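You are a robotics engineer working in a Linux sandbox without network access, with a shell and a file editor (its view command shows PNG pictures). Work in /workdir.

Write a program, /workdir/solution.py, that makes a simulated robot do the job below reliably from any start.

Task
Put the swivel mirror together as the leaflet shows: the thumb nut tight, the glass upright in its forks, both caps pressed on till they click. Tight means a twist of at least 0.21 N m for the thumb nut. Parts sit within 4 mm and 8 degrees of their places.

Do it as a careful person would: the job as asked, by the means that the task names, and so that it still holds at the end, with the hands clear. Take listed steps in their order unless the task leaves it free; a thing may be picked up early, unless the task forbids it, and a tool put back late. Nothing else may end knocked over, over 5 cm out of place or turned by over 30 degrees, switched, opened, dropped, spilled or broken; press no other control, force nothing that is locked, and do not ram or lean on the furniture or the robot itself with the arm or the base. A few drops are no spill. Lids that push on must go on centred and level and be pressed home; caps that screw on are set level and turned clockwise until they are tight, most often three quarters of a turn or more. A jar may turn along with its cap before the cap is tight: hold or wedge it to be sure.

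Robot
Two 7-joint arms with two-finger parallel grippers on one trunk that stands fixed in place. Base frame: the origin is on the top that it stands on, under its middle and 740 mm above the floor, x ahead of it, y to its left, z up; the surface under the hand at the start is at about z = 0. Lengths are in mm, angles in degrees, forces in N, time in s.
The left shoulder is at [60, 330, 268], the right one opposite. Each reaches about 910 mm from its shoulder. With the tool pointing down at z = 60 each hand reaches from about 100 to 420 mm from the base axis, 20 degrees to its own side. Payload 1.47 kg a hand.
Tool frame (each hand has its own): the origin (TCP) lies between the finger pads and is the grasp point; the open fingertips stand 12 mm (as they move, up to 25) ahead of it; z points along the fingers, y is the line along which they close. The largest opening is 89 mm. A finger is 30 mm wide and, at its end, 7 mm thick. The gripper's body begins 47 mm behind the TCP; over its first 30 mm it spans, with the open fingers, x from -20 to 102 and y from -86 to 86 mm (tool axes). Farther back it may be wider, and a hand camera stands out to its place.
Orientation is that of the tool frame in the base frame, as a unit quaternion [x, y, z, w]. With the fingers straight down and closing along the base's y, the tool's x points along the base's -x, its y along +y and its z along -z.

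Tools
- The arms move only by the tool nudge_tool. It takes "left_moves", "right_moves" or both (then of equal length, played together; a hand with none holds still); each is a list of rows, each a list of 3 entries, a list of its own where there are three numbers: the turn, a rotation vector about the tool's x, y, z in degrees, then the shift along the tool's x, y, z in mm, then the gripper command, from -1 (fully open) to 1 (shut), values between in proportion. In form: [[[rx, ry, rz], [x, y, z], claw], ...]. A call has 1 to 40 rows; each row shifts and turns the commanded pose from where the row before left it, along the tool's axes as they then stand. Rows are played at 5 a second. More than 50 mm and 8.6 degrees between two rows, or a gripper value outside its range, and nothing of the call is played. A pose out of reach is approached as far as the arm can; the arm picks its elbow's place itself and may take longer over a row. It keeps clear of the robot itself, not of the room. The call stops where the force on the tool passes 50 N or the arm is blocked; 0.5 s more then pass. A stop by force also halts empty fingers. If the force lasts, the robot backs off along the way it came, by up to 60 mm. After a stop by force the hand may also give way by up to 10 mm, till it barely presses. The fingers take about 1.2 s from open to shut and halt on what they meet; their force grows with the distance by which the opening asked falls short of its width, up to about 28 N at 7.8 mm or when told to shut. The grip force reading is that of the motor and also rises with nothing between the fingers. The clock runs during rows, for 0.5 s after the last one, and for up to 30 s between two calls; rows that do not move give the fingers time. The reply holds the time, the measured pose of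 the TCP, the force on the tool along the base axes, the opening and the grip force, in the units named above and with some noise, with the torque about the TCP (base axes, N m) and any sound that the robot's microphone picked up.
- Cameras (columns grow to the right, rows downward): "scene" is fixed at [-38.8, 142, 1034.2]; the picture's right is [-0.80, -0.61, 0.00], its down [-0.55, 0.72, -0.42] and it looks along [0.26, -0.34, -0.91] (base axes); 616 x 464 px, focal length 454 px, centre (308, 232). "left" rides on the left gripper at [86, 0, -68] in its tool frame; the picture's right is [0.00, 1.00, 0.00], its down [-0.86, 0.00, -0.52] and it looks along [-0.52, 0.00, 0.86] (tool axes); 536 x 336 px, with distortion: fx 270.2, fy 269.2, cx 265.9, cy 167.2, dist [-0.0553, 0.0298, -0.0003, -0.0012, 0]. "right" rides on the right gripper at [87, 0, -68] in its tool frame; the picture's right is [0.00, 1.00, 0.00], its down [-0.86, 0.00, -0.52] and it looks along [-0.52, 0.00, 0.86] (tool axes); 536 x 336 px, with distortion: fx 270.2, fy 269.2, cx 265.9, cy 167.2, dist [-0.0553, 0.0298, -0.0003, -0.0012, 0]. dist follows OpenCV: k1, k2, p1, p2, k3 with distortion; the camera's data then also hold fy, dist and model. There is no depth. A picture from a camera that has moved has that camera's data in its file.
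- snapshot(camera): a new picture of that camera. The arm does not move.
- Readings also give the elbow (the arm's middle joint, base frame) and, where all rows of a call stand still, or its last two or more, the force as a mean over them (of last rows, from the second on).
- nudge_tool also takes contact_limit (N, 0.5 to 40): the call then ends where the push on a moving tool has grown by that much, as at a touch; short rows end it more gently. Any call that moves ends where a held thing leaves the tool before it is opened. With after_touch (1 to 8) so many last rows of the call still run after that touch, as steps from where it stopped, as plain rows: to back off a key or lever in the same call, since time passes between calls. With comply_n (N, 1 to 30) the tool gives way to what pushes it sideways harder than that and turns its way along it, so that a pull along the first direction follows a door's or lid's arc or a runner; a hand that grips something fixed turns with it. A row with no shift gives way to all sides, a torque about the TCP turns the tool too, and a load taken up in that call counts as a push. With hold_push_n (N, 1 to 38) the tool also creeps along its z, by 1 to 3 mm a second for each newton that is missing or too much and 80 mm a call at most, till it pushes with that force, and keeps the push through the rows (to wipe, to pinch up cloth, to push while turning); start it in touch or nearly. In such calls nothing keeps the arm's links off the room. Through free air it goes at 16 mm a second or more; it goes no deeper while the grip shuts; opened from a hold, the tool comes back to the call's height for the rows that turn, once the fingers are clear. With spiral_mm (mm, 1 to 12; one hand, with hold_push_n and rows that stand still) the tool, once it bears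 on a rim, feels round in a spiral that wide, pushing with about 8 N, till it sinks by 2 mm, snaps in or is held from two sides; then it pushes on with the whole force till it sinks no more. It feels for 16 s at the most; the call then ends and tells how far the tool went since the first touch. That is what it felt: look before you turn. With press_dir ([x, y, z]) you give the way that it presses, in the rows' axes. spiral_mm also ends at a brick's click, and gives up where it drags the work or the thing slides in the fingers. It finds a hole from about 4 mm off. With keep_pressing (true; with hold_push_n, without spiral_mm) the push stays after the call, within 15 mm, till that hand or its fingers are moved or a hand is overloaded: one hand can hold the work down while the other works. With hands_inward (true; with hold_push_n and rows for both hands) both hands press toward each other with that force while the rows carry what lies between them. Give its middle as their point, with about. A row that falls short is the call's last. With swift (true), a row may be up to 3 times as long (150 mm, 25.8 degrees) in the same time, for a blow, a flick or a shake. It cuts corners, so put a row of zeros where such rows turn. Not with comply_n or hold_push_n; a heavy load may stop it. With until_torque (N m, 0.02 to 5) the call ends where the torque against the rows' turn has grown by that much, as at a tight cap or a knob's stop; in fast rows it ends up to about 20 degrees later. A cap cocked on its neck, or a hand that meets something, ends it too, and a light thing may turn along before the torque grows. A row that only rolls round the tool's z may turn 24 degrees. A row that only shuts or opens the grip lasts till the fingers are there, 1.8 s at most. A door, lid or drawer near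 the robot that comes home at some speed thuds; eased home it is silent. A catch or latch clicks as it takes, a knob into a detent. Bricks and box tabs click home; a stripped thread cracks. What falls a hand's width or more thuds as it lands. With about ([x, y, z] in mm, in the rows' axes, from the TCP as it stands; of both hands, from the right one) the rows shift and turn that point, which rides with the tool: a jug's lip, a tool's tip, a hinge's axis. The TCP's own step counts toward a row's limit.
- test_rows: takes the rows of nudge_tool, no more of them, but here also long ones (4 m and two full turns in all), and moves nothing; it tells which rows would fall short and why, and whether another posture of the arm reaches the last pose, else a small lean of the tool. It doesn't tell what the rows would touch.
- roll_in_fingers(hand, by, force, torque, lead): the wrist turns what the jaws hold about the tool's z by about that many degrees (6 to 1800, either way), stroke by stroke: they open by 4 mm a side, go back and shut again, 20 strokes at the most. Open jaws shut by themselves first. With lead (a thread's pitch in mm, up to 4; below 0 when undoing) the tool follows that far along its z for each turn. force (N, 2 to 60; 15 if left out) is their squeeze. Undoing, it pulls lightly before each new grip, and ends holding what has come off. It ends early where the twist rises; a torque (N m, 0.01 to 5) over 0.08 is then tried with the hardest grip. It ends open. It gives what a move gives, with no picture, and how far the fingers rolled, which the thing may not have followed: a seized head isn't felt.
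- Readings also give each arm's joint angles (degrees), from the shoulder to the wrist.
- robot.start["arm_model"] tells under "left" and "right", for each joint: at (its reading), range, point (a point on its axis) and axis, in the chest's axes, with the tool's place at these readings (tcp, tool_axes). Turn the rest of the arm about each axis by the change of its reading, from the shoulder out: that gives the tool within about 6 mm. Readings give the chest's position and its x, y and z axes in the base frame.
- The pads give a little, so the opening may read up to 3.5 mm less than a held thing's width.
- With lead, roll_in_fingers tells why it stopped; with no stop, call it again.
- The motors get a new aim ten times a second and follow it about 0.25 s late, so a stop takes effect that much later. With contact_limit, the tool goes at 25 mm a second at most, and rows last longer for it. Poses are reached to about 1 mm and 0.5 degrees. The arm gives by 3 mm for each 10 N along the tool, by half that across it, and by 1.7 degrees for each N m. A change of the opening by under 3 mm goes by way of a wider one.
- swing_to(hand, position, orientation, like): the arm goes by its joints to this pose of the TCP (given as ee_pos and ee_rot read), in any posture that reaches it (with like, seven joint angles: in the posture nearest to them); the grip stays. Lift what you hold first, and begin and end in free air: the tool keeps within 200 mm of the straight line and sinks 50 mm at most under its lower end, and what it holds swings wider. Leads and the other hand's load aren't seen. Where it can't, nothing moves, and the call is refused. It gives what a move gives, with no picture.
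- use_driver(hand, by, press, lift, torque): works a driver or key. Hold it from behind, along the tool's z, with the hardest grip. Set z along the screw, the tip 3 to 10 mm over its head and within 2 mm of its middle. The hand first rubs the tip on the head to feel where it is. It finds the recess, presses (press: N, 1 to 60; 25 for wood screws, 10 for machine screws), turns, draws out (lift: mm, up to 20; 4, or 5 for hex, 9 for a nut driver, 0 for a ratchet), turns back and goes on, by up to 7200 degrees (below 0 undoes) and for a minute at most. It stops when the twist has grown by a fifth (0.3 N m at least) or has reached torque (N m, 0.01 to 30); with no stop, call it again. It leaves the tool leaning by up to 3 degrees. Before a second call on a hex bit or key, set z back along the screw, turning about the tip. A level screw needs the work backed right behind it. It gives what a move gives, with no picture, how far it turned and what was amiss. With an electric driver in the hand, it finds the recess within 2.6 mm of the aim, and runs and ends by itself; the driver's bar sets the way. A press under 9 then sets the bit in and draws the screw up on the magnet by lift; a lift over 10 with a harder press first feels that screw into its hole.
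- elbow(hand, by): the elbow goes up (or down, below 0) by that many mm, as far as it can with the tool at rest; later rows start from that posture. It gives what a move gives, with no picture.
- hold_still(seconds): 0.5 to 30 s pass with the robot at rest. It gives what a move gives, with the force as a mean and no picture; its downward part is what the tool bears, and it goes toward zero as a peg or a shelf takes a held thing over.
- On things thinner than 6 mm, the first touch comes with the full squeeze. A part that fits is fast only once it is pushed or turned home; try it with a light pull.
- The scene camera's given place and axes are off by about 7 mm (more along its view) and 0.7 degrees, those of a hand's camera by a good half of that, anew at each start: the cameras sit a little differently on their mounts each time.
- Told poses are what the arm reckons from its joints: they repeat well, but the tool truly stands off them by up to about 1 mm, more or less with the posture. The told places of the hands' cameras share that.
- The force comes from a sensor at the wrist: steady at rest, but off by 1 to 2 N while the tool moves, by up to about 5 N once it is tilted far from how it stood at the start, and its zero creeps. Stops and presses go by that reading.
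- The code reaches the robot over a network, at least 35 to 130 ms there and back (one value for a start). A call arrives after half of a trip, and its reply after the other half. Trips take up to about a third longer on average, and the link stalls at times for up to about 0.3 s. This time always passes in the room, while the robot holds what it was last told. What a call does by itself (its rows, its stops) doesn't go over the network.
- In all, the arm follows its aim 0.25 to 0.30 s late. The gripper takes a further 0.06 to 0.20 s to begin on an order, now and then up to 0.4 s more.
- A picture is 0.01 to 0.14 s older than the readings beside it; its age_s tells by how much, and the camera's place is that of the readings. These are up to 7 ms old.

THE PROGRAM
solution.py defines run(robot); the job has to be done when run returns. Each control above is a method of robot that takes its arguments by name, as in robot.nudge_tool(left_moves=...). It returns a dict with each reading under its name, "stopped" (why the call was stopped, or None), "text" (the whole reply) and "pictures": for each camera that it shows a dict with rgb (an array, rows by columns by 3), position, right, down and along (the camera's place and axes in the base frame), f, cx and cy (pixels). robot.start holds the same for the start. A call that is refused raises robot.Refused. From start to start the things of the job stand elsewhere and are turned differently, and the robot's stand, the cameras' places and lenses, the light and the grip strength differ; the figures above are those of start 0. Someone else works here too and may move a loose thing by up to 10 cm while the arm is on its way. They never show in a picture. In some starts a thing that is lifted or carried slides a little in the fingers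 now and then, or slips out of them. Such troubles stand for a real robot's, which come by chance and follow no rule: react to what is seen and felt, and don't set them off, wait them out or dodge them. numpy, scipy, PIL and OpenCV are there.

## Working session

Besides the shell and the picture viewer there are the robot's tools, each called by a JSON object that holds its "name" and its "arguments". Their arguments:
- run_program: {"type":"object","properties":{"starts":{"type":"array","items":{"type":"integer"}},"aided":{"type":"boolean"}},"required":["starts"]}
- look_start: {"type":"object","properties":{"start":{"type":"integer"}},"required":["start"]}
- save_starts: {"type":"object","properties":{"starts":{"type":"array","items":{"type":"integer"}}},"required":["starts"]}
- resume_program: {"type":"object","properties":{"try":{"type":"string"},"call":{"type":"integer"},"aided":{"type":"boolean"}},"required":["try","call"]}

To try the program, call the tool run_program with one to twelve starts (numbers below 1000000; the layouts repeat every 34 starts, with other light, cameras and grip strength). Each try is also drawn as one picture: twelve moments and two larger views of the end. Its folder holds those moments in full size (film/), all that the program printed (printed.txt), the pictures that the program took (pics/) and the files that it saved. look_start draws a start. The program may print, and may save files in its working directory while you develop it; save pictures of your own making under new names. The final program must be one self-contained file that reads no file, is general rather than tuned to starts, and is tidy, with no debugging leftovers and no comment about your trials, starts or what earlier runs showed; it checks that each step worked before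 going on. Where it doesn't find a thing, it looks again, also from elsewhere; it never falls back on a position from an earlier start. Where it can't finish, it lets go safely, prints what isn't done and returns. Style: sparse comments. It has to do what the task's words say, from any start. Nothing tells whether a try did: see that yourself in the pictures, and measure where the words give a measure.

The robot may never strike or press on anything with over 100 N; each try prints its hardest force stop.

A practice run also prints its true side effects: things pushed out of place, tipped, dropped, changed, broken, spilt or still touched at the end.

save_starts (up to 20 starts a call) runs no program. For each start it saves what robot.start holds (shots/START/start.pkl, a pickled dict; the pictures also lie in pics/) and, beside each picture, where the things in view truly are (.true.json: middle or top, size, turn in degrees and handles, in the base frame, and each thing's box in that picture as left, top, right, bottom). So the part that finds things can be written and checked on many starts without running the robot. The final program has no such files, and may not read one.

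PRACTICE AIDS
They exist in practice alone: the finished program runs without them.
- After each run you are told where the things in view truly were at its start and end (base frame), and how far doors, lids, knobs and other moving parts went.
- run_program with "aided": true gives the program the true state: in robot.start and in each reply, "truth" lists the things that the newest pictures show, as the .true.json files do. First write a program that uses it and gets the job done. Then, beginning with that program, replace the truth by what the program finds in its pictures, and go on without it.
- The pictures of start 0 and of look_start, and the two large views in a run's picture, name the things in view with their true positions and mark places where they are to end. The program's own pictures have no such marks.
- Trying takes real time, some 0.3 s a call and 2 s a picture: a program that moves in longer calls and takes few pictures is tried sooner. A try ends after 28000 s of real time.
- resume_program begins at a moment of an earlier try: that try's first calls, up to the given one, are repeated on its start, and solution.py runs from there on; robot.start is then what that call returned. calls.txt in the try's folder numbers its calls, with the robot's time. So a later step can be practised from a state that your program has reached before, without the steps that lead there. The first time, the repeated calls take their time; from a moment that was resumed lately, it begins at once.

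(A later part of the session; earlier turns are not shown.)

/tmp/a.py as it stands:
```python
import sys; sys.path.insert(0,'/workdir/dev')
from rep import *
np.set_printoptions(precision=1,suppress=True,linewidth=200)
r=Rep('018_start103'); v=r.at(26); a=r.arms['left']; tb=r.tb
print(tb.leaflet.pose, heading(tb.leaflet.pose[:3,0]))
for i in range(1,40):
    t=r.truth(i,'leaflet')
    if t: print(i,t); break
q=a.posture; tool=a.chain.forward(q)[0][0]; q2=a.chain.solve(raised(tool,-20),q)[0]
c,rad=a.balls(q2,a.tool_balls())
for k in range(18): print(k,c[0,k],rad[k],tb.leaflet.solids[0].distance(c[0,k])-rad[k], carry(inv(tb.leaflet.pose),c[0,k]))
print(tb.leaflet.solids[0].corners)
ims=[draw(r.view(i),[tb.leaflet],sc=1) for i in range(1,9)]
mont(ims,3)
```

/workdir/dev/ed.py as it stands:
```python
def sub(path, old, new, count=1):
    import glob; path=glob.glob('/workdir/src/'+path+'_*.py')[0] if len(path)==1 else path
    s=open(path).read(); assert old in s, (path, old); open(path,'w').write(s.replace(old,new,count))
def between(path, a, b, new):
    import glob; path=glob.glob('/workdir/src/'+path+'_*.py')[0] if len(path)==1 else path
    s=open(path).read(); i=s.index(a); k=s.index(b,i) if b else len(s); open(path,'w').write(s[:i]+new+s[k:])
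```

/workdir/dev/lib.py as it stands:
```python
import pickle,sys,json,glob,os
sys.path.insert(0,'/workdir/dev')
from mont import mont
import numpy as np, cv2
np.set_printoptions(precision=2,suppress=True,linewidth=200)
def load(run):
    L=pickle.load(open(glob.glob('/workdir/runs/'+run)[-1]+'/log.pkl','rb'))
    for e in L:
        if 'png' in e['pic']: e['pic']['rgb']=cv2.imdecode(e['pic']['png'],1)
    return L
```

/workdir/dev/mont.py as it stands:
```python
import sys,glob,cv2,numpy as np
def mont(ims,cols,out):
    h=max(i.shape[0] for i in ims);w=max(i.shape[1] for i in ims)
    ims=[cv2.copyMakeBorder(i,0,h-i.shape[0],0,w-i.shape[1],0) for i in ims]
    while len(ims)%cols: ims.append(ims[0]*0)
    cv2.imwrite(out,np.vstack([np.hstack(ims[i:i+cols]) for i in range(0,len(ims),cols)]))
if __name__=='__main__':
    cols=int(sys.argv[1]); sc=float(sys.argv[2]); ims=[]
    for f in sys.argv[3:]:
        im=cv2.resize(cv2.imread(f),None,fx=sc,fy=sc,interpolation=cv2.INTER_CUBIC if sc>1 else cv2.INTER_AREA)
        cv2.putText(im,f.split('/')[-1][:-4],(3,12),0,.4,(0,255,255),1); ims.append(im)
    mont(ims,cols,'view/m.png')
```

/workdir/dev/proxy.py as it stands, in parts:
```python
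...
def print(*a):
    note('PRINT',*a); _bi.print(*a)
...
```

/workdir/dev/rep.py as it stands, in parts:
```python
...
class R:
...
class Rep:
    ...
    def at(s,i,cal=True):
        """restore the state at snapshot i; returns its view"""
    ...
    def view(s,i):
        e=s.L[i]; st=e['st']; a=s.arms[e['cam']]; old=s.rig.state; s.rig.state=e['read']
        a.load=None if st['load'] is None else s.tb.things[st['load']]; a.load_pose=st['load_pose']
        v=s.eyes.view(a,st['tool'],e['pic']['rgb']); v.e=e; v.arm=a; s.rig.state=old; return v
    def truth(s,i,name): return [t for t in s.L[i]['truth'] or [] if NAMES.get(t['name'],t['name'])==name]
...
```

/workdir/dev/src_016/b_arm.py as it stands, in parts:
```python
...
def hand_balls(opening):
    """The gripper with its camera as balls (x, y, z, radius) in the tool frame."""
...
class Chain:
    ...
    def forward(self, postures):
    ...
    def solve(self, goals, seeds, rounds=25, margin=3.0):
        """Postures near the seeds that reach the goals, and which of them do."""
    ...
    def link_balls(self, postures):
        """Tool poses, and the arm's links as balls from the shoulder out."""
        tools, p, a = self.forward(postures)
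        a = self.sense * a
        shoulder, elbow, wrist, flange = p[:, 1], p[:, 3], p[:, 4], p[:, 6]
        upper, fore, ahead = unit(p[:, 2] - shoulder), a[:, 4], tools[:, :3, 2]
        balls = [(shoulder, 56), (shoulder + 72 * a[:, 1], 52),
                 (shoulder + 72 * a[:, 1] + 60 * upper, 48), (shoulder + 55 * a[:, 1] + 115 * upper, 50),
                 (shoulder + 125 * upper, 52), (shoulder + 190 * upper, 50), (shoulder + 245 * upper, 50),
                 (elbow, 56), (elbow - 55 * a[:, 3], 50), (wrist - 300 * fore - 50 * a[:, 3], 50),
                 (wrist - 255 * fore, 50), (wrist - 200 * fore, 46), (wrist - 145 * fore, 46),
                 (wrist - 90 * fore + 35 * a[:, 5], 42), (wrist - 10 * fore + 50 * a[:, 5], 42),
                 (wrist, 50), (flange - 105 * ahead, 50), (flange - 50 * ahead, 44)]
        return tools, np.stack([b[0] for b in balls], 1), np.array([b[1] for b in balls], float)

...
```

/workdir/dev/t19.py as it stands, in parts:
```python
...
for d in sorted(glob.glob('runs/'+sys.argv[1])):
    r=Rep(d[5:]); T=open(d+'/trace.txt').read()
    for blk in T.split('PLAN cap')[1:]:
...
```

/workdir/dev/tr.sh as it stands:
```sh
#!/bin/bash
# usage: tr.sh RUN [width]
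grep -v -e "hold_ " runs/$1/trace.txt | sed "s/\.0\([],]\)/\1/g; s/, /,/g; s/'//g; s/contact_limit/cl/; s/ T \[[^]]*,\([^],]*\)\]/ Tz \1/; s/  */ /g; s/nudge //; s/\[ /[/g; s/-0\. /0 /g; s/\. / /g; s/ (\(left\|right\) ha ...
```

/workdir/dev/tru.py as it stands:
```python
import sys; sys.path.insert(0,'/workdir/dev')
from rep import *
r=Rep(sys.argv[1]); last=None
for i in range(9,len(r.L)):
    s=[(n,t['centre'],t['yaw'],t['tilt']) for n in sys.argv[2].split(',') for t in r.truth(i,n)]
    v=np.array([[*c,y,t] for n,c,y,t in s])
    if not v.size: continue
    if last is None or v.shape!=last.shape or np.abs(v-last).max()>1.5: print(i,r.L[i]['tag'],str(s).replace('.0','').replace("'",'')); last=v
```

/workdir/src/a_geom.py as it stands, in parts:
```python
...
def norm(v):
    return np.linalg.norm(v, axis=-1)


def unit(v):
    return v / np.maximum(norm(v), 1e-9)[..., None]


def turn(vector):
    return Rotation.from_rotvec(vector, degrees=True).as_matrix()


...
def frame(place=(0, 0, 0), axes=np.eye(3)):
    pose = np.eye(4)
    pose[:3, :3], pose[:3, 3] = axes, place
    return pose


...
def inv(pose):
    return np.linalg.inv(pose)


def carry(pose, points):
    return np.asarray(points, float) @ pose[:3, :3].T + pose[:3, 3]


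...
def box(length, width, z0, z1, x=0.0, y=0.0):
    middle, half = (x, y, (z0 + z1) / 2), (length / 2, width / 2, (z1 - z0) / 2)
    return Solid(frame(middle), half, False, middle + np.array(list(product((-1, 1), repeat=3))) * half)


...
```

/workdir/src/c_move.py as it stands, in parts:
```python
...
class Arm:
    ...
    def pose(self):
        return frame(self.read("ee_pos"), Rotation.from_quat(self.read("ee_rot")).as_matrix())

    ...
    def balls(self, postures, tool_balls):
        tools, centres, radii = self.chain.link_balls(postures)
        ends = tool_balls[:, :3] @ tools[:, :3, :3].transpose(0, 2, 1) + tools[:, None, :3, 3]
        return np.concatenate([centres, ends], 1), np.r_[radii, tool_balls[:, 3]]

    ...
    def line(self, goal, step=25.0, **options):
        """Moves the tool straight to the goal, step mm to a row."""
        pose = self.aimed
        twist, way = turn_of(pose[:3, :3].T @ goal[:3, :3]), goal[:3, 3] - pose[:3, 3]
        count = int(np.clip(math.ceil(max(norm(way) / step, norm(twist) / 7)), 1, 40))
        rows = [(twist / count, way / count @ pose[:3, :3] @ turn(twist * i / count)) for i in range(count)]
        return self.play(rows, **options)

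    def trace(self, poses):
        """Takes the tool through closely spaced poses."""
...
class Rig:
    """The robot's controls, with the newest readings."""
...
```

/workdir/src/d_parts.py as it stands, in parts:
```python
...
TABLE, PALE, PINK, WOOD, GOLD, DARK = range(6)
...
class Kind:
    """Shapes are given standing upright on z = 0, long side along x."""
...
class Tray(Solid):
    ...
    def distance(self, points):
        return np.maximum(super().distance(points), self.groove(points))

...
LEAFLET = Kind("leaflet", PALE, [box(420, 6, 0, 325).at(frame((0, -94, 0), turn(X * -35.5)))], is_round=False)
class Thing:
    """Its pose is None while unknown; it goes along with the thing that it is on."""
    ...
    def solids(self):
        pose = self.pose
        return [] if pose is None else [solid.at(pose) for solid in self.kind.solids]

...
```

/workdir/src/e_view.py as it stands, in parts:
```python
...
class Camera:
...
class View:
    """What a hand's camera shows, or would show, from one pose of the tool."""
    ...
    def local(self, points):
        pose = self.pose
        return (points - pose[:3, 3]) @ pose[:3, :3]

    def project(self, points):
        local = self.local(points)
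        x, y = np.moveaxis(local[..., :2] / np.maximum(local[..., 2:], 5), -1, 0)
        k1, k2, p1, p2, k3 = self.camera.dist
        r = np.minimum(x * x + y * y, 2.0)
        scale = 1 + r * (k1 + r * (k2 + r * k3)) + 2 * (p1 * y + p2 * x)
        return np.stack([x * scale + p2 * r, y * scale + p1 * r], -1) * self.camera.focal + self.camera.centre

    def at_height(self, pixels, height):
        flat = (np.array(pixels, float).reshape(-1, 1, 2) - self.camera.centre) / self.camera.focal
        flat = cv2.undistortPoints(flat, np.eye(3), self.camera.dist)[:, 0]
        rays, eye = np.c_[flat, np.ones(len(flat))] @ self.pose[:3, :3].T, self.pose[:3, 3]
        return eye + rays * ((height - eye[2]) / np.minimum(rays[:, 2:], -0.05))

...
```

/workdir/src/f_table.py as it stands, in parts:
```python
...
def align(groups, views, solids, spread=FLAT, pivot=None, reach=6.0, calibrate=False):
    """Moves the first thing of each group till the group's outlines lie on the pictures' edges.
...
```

```bash
cd /workdir && OMP_NUM_THREADS=1 python3 dev/tru.py 018_start103 leaflet; grep -n "def mont" -A8 dev/lib.py; sed -i 's/^mont(ims,3)/mont(ims,3,"view\/m.png")/' /tmp/a.py; OMP_NUM_THREADS=1 python3 /tmp/a.py >/dev/null; ls runs/018_start103; ls view | head
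```

```text
9 #32 pick/reach_for [(leaflet, [425, 320, 133], -5, 0)]
27 #142 seek/peer [(leaflet, [426, 328, 133], -7, 0)]
34 #187 seek/peer [(leaflet, [427, 334, 133], -8, 0)]
calls.txt
film
film.png
log.pkl
pics
printed.txt
solution.py
start.pkl
trace.txt
lay.png
m.png
sc0.png
sc1.png
sc2.png
sc3.png
```

View /workdir/runs/018_start103/film/04_193s.png

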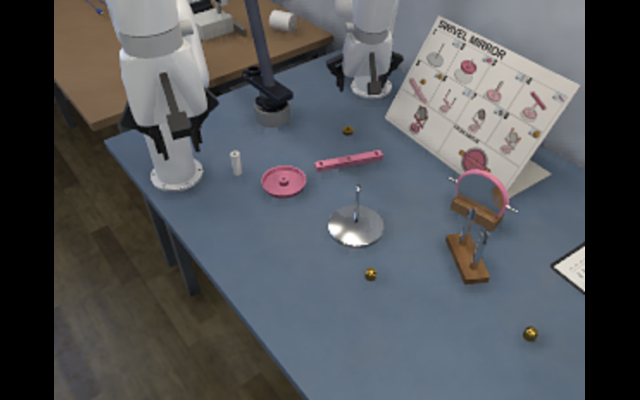

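```bash
cd /workdir && cat > /tmp/a.py <<'E'
import sys; sys.path.insert(0,'/workdir/dev')
from rep import *
import os
np.set_printoptions(precision=0,suppress=True,linewidth=200)
for d in sorted(glob.glob('runs/01[3-8]_*')):
    run=os.path.basename(d)
    try: r=Rep(run)
    except Exception as e: continue
    ts=[r.truth(i,'leaflet') for i in range(1,len(r.L))]; ts=[t[0] for t in ts if t]
    if not ts: continue
    t=ts[0]; P=frame((*t['centre'][:2],0),turn(Z*t['yaw'])); B=box(420,193,0,265).at(P); S=LEAFLET.solids[0].at(P)
    moved=max(norm(np.subtract(u['centre'],t['centre'])) for u in ts)
    last={}; worst=(999,)
    for l in open(d+'/trace.txt'):
        m=re.match(r'#(\d+) \S+ swing (.) .* q (\[[^]]*\])',l)
        if not m: continue
        a=r.arms['left' if m[2]=='l' else 'right']; q=np.array(eval(m[3]),float)
        c,rad=a.balls(q,hand_balls(40)); g=B.distance(c[0])-rad; k=g.argmin()
        if g[k]<worst[0]: worst=(g[k],m[1],m[2],k,carry(inv(P),c[0,k]),rad[k],(S.distance(c[0])-rad).min())
    if worst[0]<5: print(run,'moved %.0f'%moved,'box %.0f'%worst[0],*worst[1:-1],'sheet %.0f'%worst[-1])
E
OMP_NUM_THREADS=1 python3 /tmp/a.py
```

```text
014_start104 moved 0 box 4 46 r 24 [218. -93. 215.] 3.8 sheet 117
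014_start107 moved 0 box -20 296 l 34 [ 193. -100.  250.] 24.0 sheet 108
015_start104 moved 0 box -6 260 l 30 [-77. -96. 267.] 8.0 sheet 119
015_start106 moved 0 box -28 307 r 34 [177. -92. 260.] 24.0 sheet 104
015_start114 moved 0 box -19 70 l 31 [-199.  -56.  250.] 8.0 sheet 90
016_start102 moved 0 box 1 115 r 57 [-117. -120.  164.] 23.0 sheet 79
016_start103 moved 0 box -2 285 l 34 [ 194. -118.  253.] 24.0 sheet 122
016_start115 moved 0 box -11 780 l 60 [229. -84. 176.] 30.0 sheet 40
016_start116 moved 0 box 4 122 r 53 [-197. -125.  157.] 24.0 sheet 66
016_start117 moved 4 box -5 66 r 33 [205. -62. 280.] 20.0 sheet 63
016_start118 moved 0 box -45 120 r 40 [117. -55. 224.] 3.8 sheet 80
016_start119 moved 0 box -17 323 r 57 [216. -77. 161.] 23.0 sheet 54
016_start120 moved 0 box -34 154 r 18 [  6. -66. 235.] 3.8 sheet 65
016_start122 moved 0 box -46 64 l 57 [ 83. -73. 189.] 23.0 sheet 67
017_start102 moved 0 box -3 208 l 17 [  42. -105.  305.] 44.0 sheet 123
017_start103 moved 0 box 4 82 l 15 [232. -69. 314.] 50.0 sheet 71
017_start104 moved 0 box -71 114 l 53 [-73. -48. 218.] 24.0 sheet 62
017_start105 moved 0 box -9 144 r 57 [ 140. -111.  258.] 23.0 sheet 137
017_start108 moved 0 box -1 98 r 49 [  50. -102.  269.] 8.0 sheet 115
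017_start110 moved 0 box -68 53 r 37 [ 51. -26. 201.] 3.8 sheet 44
018_start102 moved 2 box -87 113 r 57 [143. -32. 190.] 23.0 sheet 34
018_start103 moved 14 box -73 180 l 15 [-172.  -74.  242.] 50.0 sheet 71
018_start104 moved 0 box -46 100 l 34 [-56. -75. 238.] 24.0 sheet 91
018_start105 moved 0 box -19 375 r 21 [195. -74. 244.] 3.8 sheet 111
018_start108 moved 0 box -68 96 r 57 [-58. -52. 207.] 23.0 sheet 60
018_start109 moved 0 box -15 204 l 15 [ -65. -128.  281.] 50.0 sheet 133
018_start110 moved 0 box -25 260 l 57 [-102.  -28.  263.] 23.0 sheet 73
018_start111 moved 0 box -78 89 l 55 [-169.  -42.  221.] 37.0 sheet 35
```

View /workdir/view/m.png

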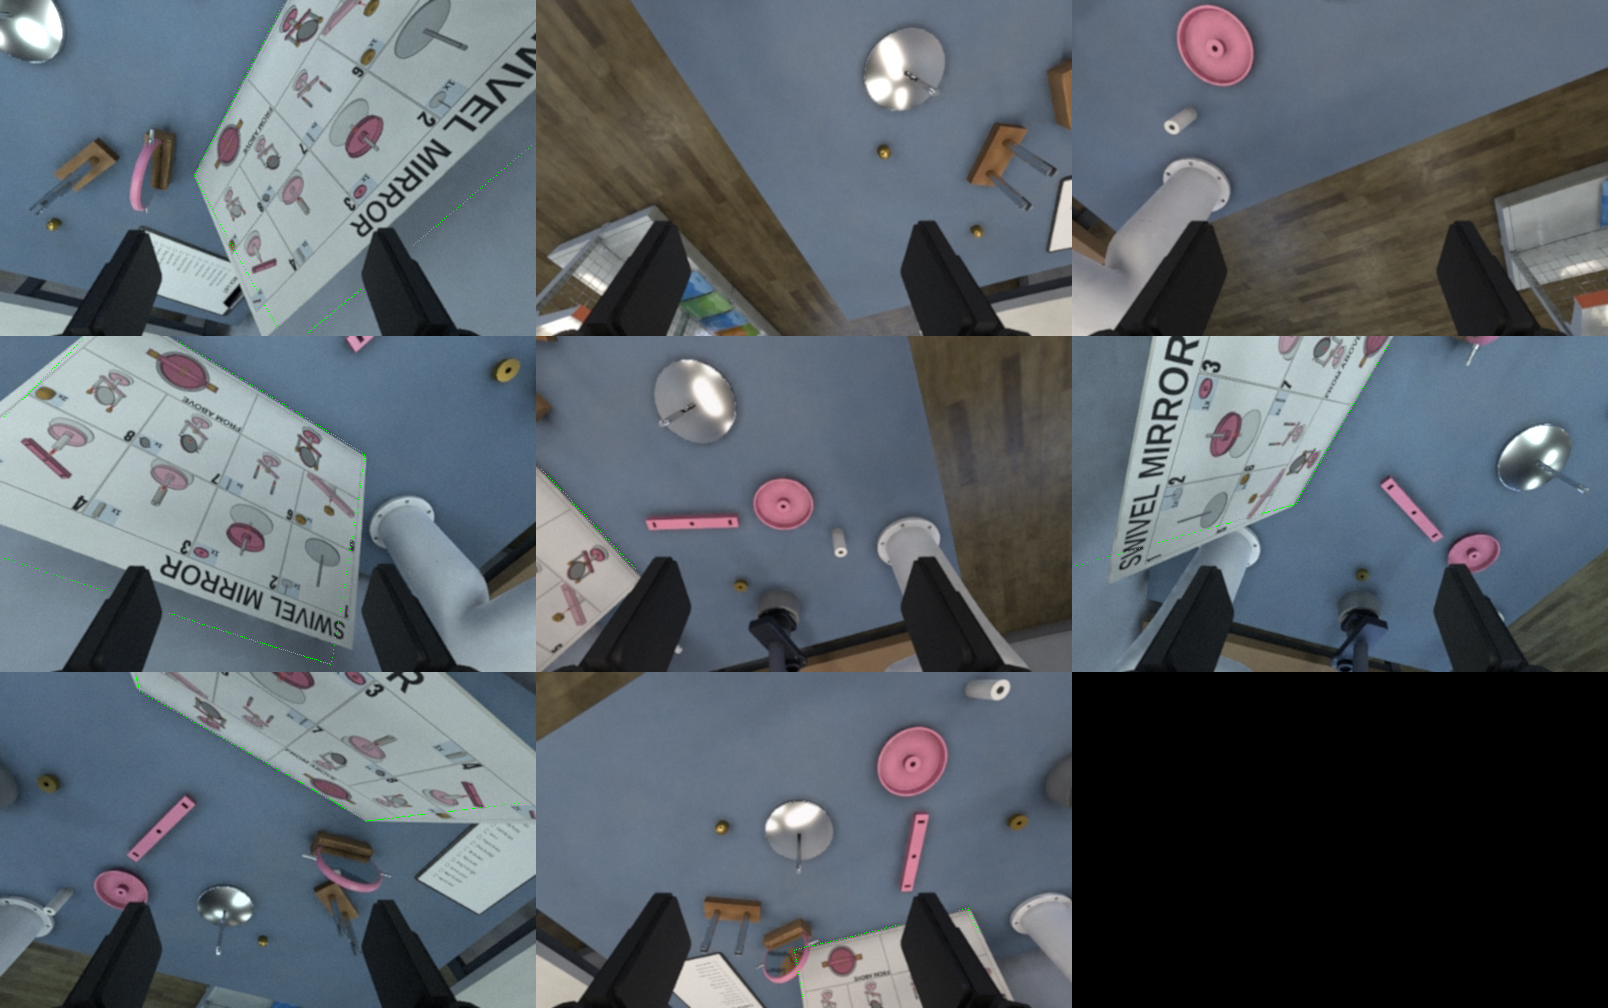

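```bash
cd /workdir && OMP_NUM_THREADS=1 python3 dev/tru.py 016_start117 leaflet;  OMP_NUM_THREADS=1 python3 dev/tru.py 018_start102 leaflet; dev/tr.sh 018_start102 | sed -n '/^#13[0-9]/,/^#156/p' | head -60
```

```text
21 #88 measure_seat/peer [(leaflet, [632, -149, 133], -102, 0)]
9 #31 pick/reach_for [(leaflet, [604, -66, 133], -86, 0)]
34 #155 inspect/peer [(leaflet, [606, -66, 133], -86, 0)]
#130 262/528 l back_out/rise/line [412.1,-207.5,91.8] F [0.2,-0.2,-0.2] Tz 0.04 op 22.80 
 make way right 44 [-15 -34 0 106 0 107 -0.] 85.29 True 108.73
#131 264/533 swing r make_way/follow/swing dq 0 q [-14,-34,0,106,0,107,0] [311.5,-396.7,470.1] F [0.1,-0.3,-0.2] Tz 0.01 op 35.40 
#132 266/536 swing l follow/swing/swing dq 1 q [69,44,-10,75,-18,32,-38] [456.8,-328.7,178.5] F [0.2,-0.4,0.5] Tz 0.04 op 22.80 
#133 269/541 swing l follow/swing/swing dq 1 q [60,50,-6,56,-2,19,7] [527.8,-384,314.7] F [0.5,-0.1,0] Tz -0.02 op 22.80 
#134 270/545 swing l travel/follow/swing dq 1 q [61,73,-9,56,-2,-4,12] [528.2,-384.8,64.6] F [0.3,-0.3,-0.2] Tz 0.01 op 22.80 
#136 SNAP 31 left move/deliver/measure_seat/look
 slide cap q 0.93 0.93 [0.09 0 0 ] -0.00
 goal [533.35 -391.31 20.59]
#137 274/552 l deliver/ease/line {cl: 6} [528.3,-384.5,40] F [0.1,0.1,0.3] Tz 0.01 op 22.80 
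#138 277/557 l lower/rise/line {cl: 3} [528,-384.8,26.7] F [0.7,-0.7,1.2] Tz 0.02 op 22.80 STOP row 14: touch
 lowered [0.04 -0.56 0.43]
#139 278/559 l deliver/rise/line [527.9,-384.5,27.2] F [0.3,0,-0.1] Tz 0 op 22.80 
#140 279/561 l deliver/open_to/stay [528,-384.5,27.9] F [0.4,0.6,0] Tz -0.05 op 34.70 
#141 281/564 l move/deliver/line [520.1,-375,36.9] F [0.2,0.1,0.2] Tz -0.01 op 34.70 
#142 282/565 l back_out/open_to/stay [520.2,-375.1,36.9] F [0.3,-0.1,0.1] Tz -0.01 op 34.70 
#143 284/566 l back_out/rise/line [520.4,-374.8,64.5] F [0.4,0.1,0.1] Tz -0.02 op 34.70 
#144 287/570 swing r travel/follow/swing dq 1 q [-8,-33,-2,136,4,52,-12] [464,-387.4,350.9] F [-0.1,0,0.2] Tz 0.03 op 35.40 
#146 SNAP 32 right locate/seek/peer/look
found again cap [552.63 -415.17 11.01] 0.92/0 0.92/0 0.88/90 0.88/90 0.88/90 0.82/90
#147 293/583 swing l travel/follow/swing dq 7 q [47,52,13,90,8,-17,-19] [495.5,-314.8,102.8] F [0.2,-0.2,-0.2] Tz 0.01 op 34.70 
#149 SNAP 33 left seek/inspect/peer/look
found again cap [551.28 -414.96 10.99] 0.85/90 0.85/90 0.85/90 0.83/90 0.83/90 0.83/90
 make way left 48 [-15 1 0 75 0 104 -0.] 415.08 True 492.24
#150 302/599 swing l follow/swing/swing dq 0 q [31,27,7,83,4,43,-14] [621.1,-101.8,282] F [0.1,0,0.2] Tz 0.02 op 34.70 
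#151 304/603 swing l follow/swing/swing dq 3 q [18,2,-3,75,0,104,-10] [494.4,213.3,470.1] F [-0.3,-0.2,0.1] Tz 0.03 op 34.70 
#152 306/605 swing l make_way/follow/swing dq 17 q [2,1,-17,75,0,104,0] [494,446.6,470.1] F [0.3,0,0.1] Tz 0.03 op 34.70 
#153 307/607 swing r travel/follow/swing dq 3 q [-4,10,-3,106,1,65,-38] [576.6,-392.8,223.8] F [0.1,-0.5,-0.2] Tz 0.01 op 35.40 
#155 SNAP 34 right seek/inspect/peer/look
found again cap [551 -415.3 10.7] 0.78/180 0.78/180 0.74/178 0.74/178 0.71/90 0.71/90
SEEN cap [551 -415.3 10.7] 180.00 true [551,-414,11] 180
TUMBLE cap right 16.94 tilt -33.00 to [533.42 -411.26 20.59] 92.00
#156 320/652 r reach_for/open_to/stay [576.5,-392.9,223.8] F [0.2,-0.4,-0.2] Tz 0 op 43.20 
```

```bash
cd /workdir && cat > /tmp/a.py <<'E'
import sys; sys.path.insert(0,'/workdir/dev')
from rep import *
np.set_printoptions(precision=1,suppress=True,linewidth=200)
r=Rep('018_start103'); r.at(26); tb=r.tb
P=frame((425,320,0),turn(Z*-5))
def tri(obs):
    A=np.zeros((3,3)); b=np.zeros(3)
    for i,px in obs:
        v=r.view(i); e=v.pose[:3,3]; d=unit(v.at_height([px],0)[0]-e); M=np.eye(3)-np.outer(d,d); A+=M; b+=M@e
    p=np.linalg.solve(A,b); print(carry(inv(P),p),[r.view(i).project(p)-px for i,px in obs])
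tri([(4,(353,312)),(6,(37,246))])
tri([(4,(365,121)),(6,(226,167)),(8,(432,237))])
views=[r.view(i) for i in range(1,9)]
best=[]
for tilt in (20,22,24,25,26,28,30):
  for L in (280,285,290,295,300):
    K=Kind("leaflet", PALE, [box(420, 3, 0, L).at(frame((0, -94, 0), turn(X * -tilt)))], is_round=False)
    t=Thing(K,local=P.copy()); q=align([[t]],views,[],(3,3,0,0,0,1),reach=4); best.append((q,tilt,L,*(t.pose-P)[:2,3]))
print(np.array(sorted(best)[::-1][:6]).round(2).tolist())
E
OMP_NUM_THREADS=1 python3 /tmp/a.py
```

```text
[-214.9   56.6  261.1] [array([-0.3, -0.6]), array([-0.6,  0.7])]
[-205.6  -98.6    6.9] [array([-0.2, -2.8]), array([-2.4,  1.3]), array([-0.5,  0.3])]
[[0.54, 25.0, 280.0, -1.07, -0.7], [0.52, 30.0, 295.0, -3.04, -2.1], [0.5, 25.0, 300.0, -1.06, -1.59], [0.5, 26.0, 280.0, -1.02, -1.13], [0.49, 28.0, 280.0, -2.2, -1.0], [0.49, 24.0, 295.0, -1.15, -0.81]]
```

```bash
cd /workdir && cat > /tmp/a.py <<'E'
import sys; sys.path.insert(0,'/workdir/dev')
from rep import *
ims=[]
for s in (0,3):
    r=R(); r.start=pickle.load(open(f'/workdir/shots/{s}/start.pkl','rb')); rig=Rig(r); p=r.start['pictures']['scene']
    cam=Camera(p,np.eye(4)); v=View(cam,np.eye(4),0,p['rgb']); sc=2
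    for k in (0,1):
        im=cv2.resize(p['rgb'][:,:,::-1],None,fx=sc,fy=sc,interpolation=cv2.INTER_CUBIC)
        for a in rig.arms if k else ():
            print(a.name,a.chain.sense,a.chain.axes.round(2).tolist())
            c,rad=a.balls(a.posture,hand_balls(89))
            for i in range(18):
                u=v.project(c[0,i]); d=v.local(c[0,i])[2]
                cv2.circle(im,tuple((u*sc).astype(int)),int(rad[i]*p['f']/d*sc),(0,0,255) if i in(13,14) else (0,200,0),1)
        ims.append(im[:700,:1000])
mont(ims,2,'view/m.png')
E
OMP_NUM_THREADS=1 python3 /tmp/a.py
```

```text
left -1.0 [[0.0, 0.0, -1.0], [0.67, 0.74, 0.0], [-0.25, 0.23, -0.94], [0.74, 0.67, -0.03], [-0.66, 0.73, 0.16], [0.74, 0.67, 0.0], [0.0, -0.0, 1.0]]
right 1.0 [[0.0, 0.0, 1.0], [0.89, 0.45, 0.0], [-0.18, 0.36, 0.91], [0.6, 0.78, -0.19], [0.76, -0.63, -0.19], [0.64, 0.77, 0.0], [0.0, 0.0, -1.0]]
left -1.0 [[0.0, 0.0, -1.0], [0.72, 0.7, 0.0], [-0.09, 0.09, -0.99], [0.78, 0.63, -0.01], [-0.62, 0.78, 0.12], [0.78, 0.62, -0.0], [0.0, 0.0, 1.0]]
right 1.0 [[0.0, 0.0, 1.0], [1.0, 0.07, 0.0], [-0.02, 0.24, 0.97], [1.0, 0.03, 0.01], [0.03, -0.91, -0.41], [1.0, 0.03, 0.0], [0.0, 0.0, -1.0]]
```

View /workdir/view/m.png

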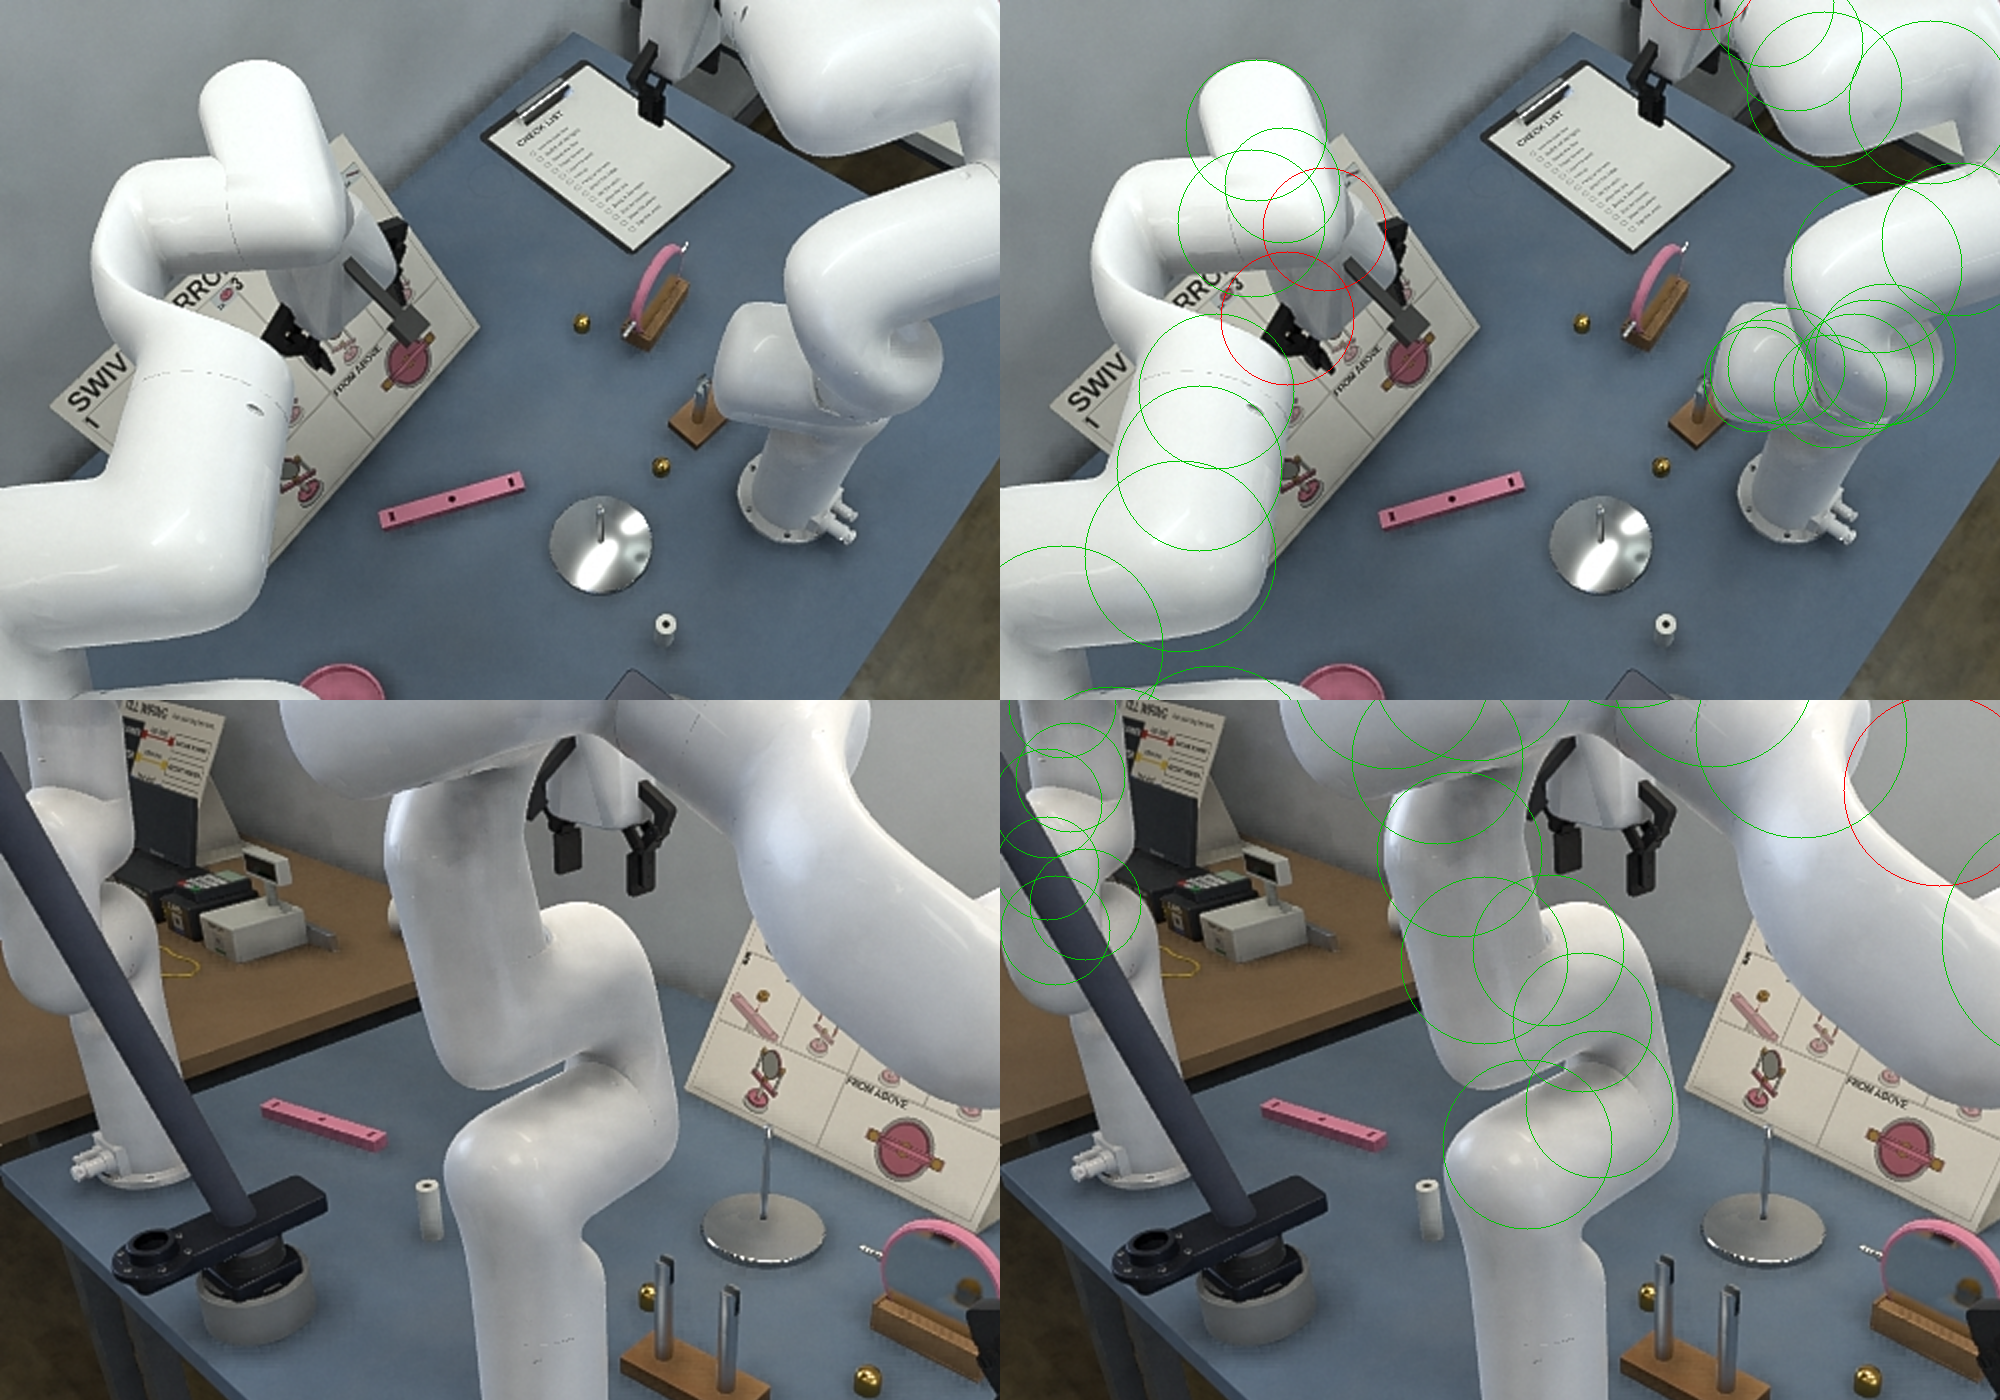

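```bash
cd /workdir && cat > /tmp/e.py <<'E'
import sys; sys.path.insert(0,'/workdir/dev')
from ed import *
sub('b','''(wrist - 90 * fore + 35 * a[:, 5], 42), (wrist - 10 * fore + 50 * a[:, 5], 42),
                 (wrist, 50),''','''(wrist - 105 * fore - 45 * a[:, 5], 36), (wrist - 55 * fore - 62 * a[:, 5], 38),
                 (wrist - 55 * a[:, 5], 44), (wrist, 44), (wrist + 30 * a[:, 5], 46),
                ''')
E
python3 /tmp/e.py; cat > dev/t26.py <<'E'
import sys; sys.path.insert(0,'/workdir/dev')
from rep import *
ims=[]
for s in eval(sys.argv[1]):
    r=R(); r.start=pickle.load(open(f'/workdir/shots/{s}/start.pkl','rb')); rig=Rig(r); p=r.start['pictures']['scene']
    cam=Camera(p,np.eye(4)); v=View(cam,np.eye(4),0,p['rgb']); sc=1
    im=np.ascontiguousarray(p['rgb'][:,:,::-1])
    for a in rig.arms:
        c,rad=a.balls(a.posture,hand_balls(89)); m=np.zeros(im.shape[:2],np.uint8)
        S=unit(np.random.default_rng(0).normal(size=(600,3)))
        for i in range(len(rad)):
            if v.local(c[0,i])[2]>rad[i]+20: cv2.fillConvexPoly(m,cv2.convexHull(v.project(c[0,i]+S*rad[i]).astype(np.int32)),1)
        im[cv2.morphologyEx(m,cv2.MORPH_GRADIENT,np.ones((2,2)))>0]=(0,0,255) if a.name=='right' else (0,200,0)
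    ims.append(im)
mont(ims,3,'view/m.png')
E
OMP_NUM_THREADS=1 python3 dev/t26.py "0,1,2,4,5,6,7,8,9"
```

```text
(no output)
```

View /workdir/view/m.png

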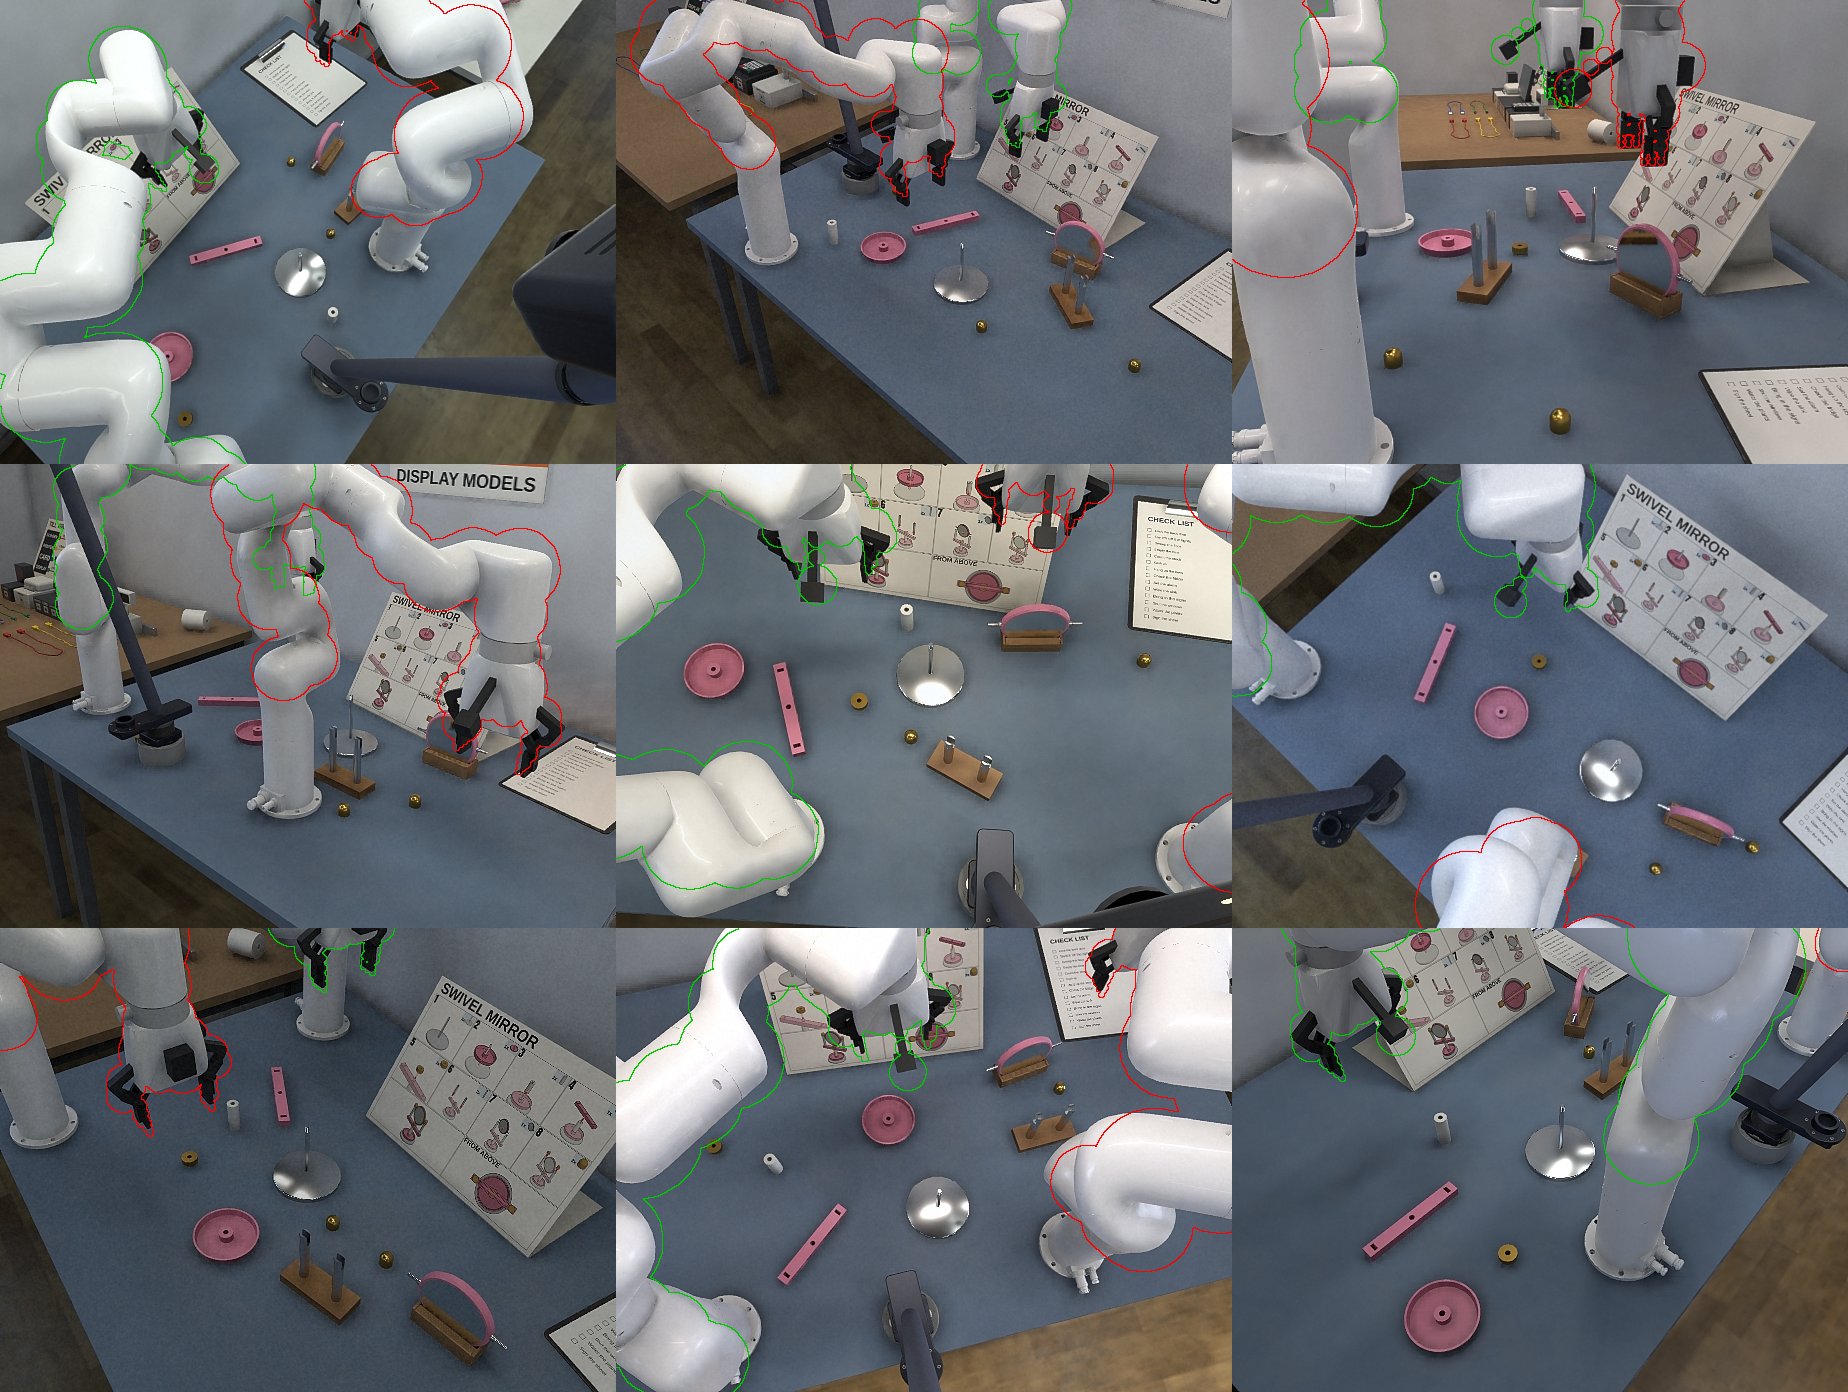

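```bash
cd /workdir && cat > /tmp/a.py <<'E'
import sys; sys.path.insert(0,'/workdir/dev')
from rep import *
ims=[]
for s,(x0,y0) in ((1,(0,0)),(4,(190,0)),(8,(236,100)),(0,(236,0))):
    r=R(); r.start=pickle.load(open(f'/workdir/shots/{s}/start.pkl','rb')); rig=Rig(r); p=r.start['pictures']['scene']
    cam=Camera(p,np.eye(4)); v=View(cam,np.eye(4),0,p['rgb']); sc=2
    im=cv2.resize(p['rgb'][:,:,::-1],None,fx=sc,fy=sc,interpolation=cv2.INTER_CUBIC)
    for a in rig.arms[1:]:
        _,P,A=a.chain.forward(a.posture); P=P[0]; A=A[0]*a.chain.sense
        pt=lambda q: tuple((v.project(q)*sc).astype(int))
        for i in range(6): cv2.line(im,pt(P[i]),pt(P[i+1]),(0,200,0),1)
        for i in (1,3,5): cv2.arrowedLine(im,pt(P[i]),pt(P[i]+100*A[i]),(0,0,255),2); cv2.line(im,pt(P[i]),pt(P[i]-100*A[i]),(255,0,0),2)
    ims.append(im[y0*2:y0*2+600,x0*2:x0*2+760])
mont(ims,2,'view/m.png')
E
OMP_NUM_THREADS=1 python3 /tmp/a.py
```

```text
(no output)
```

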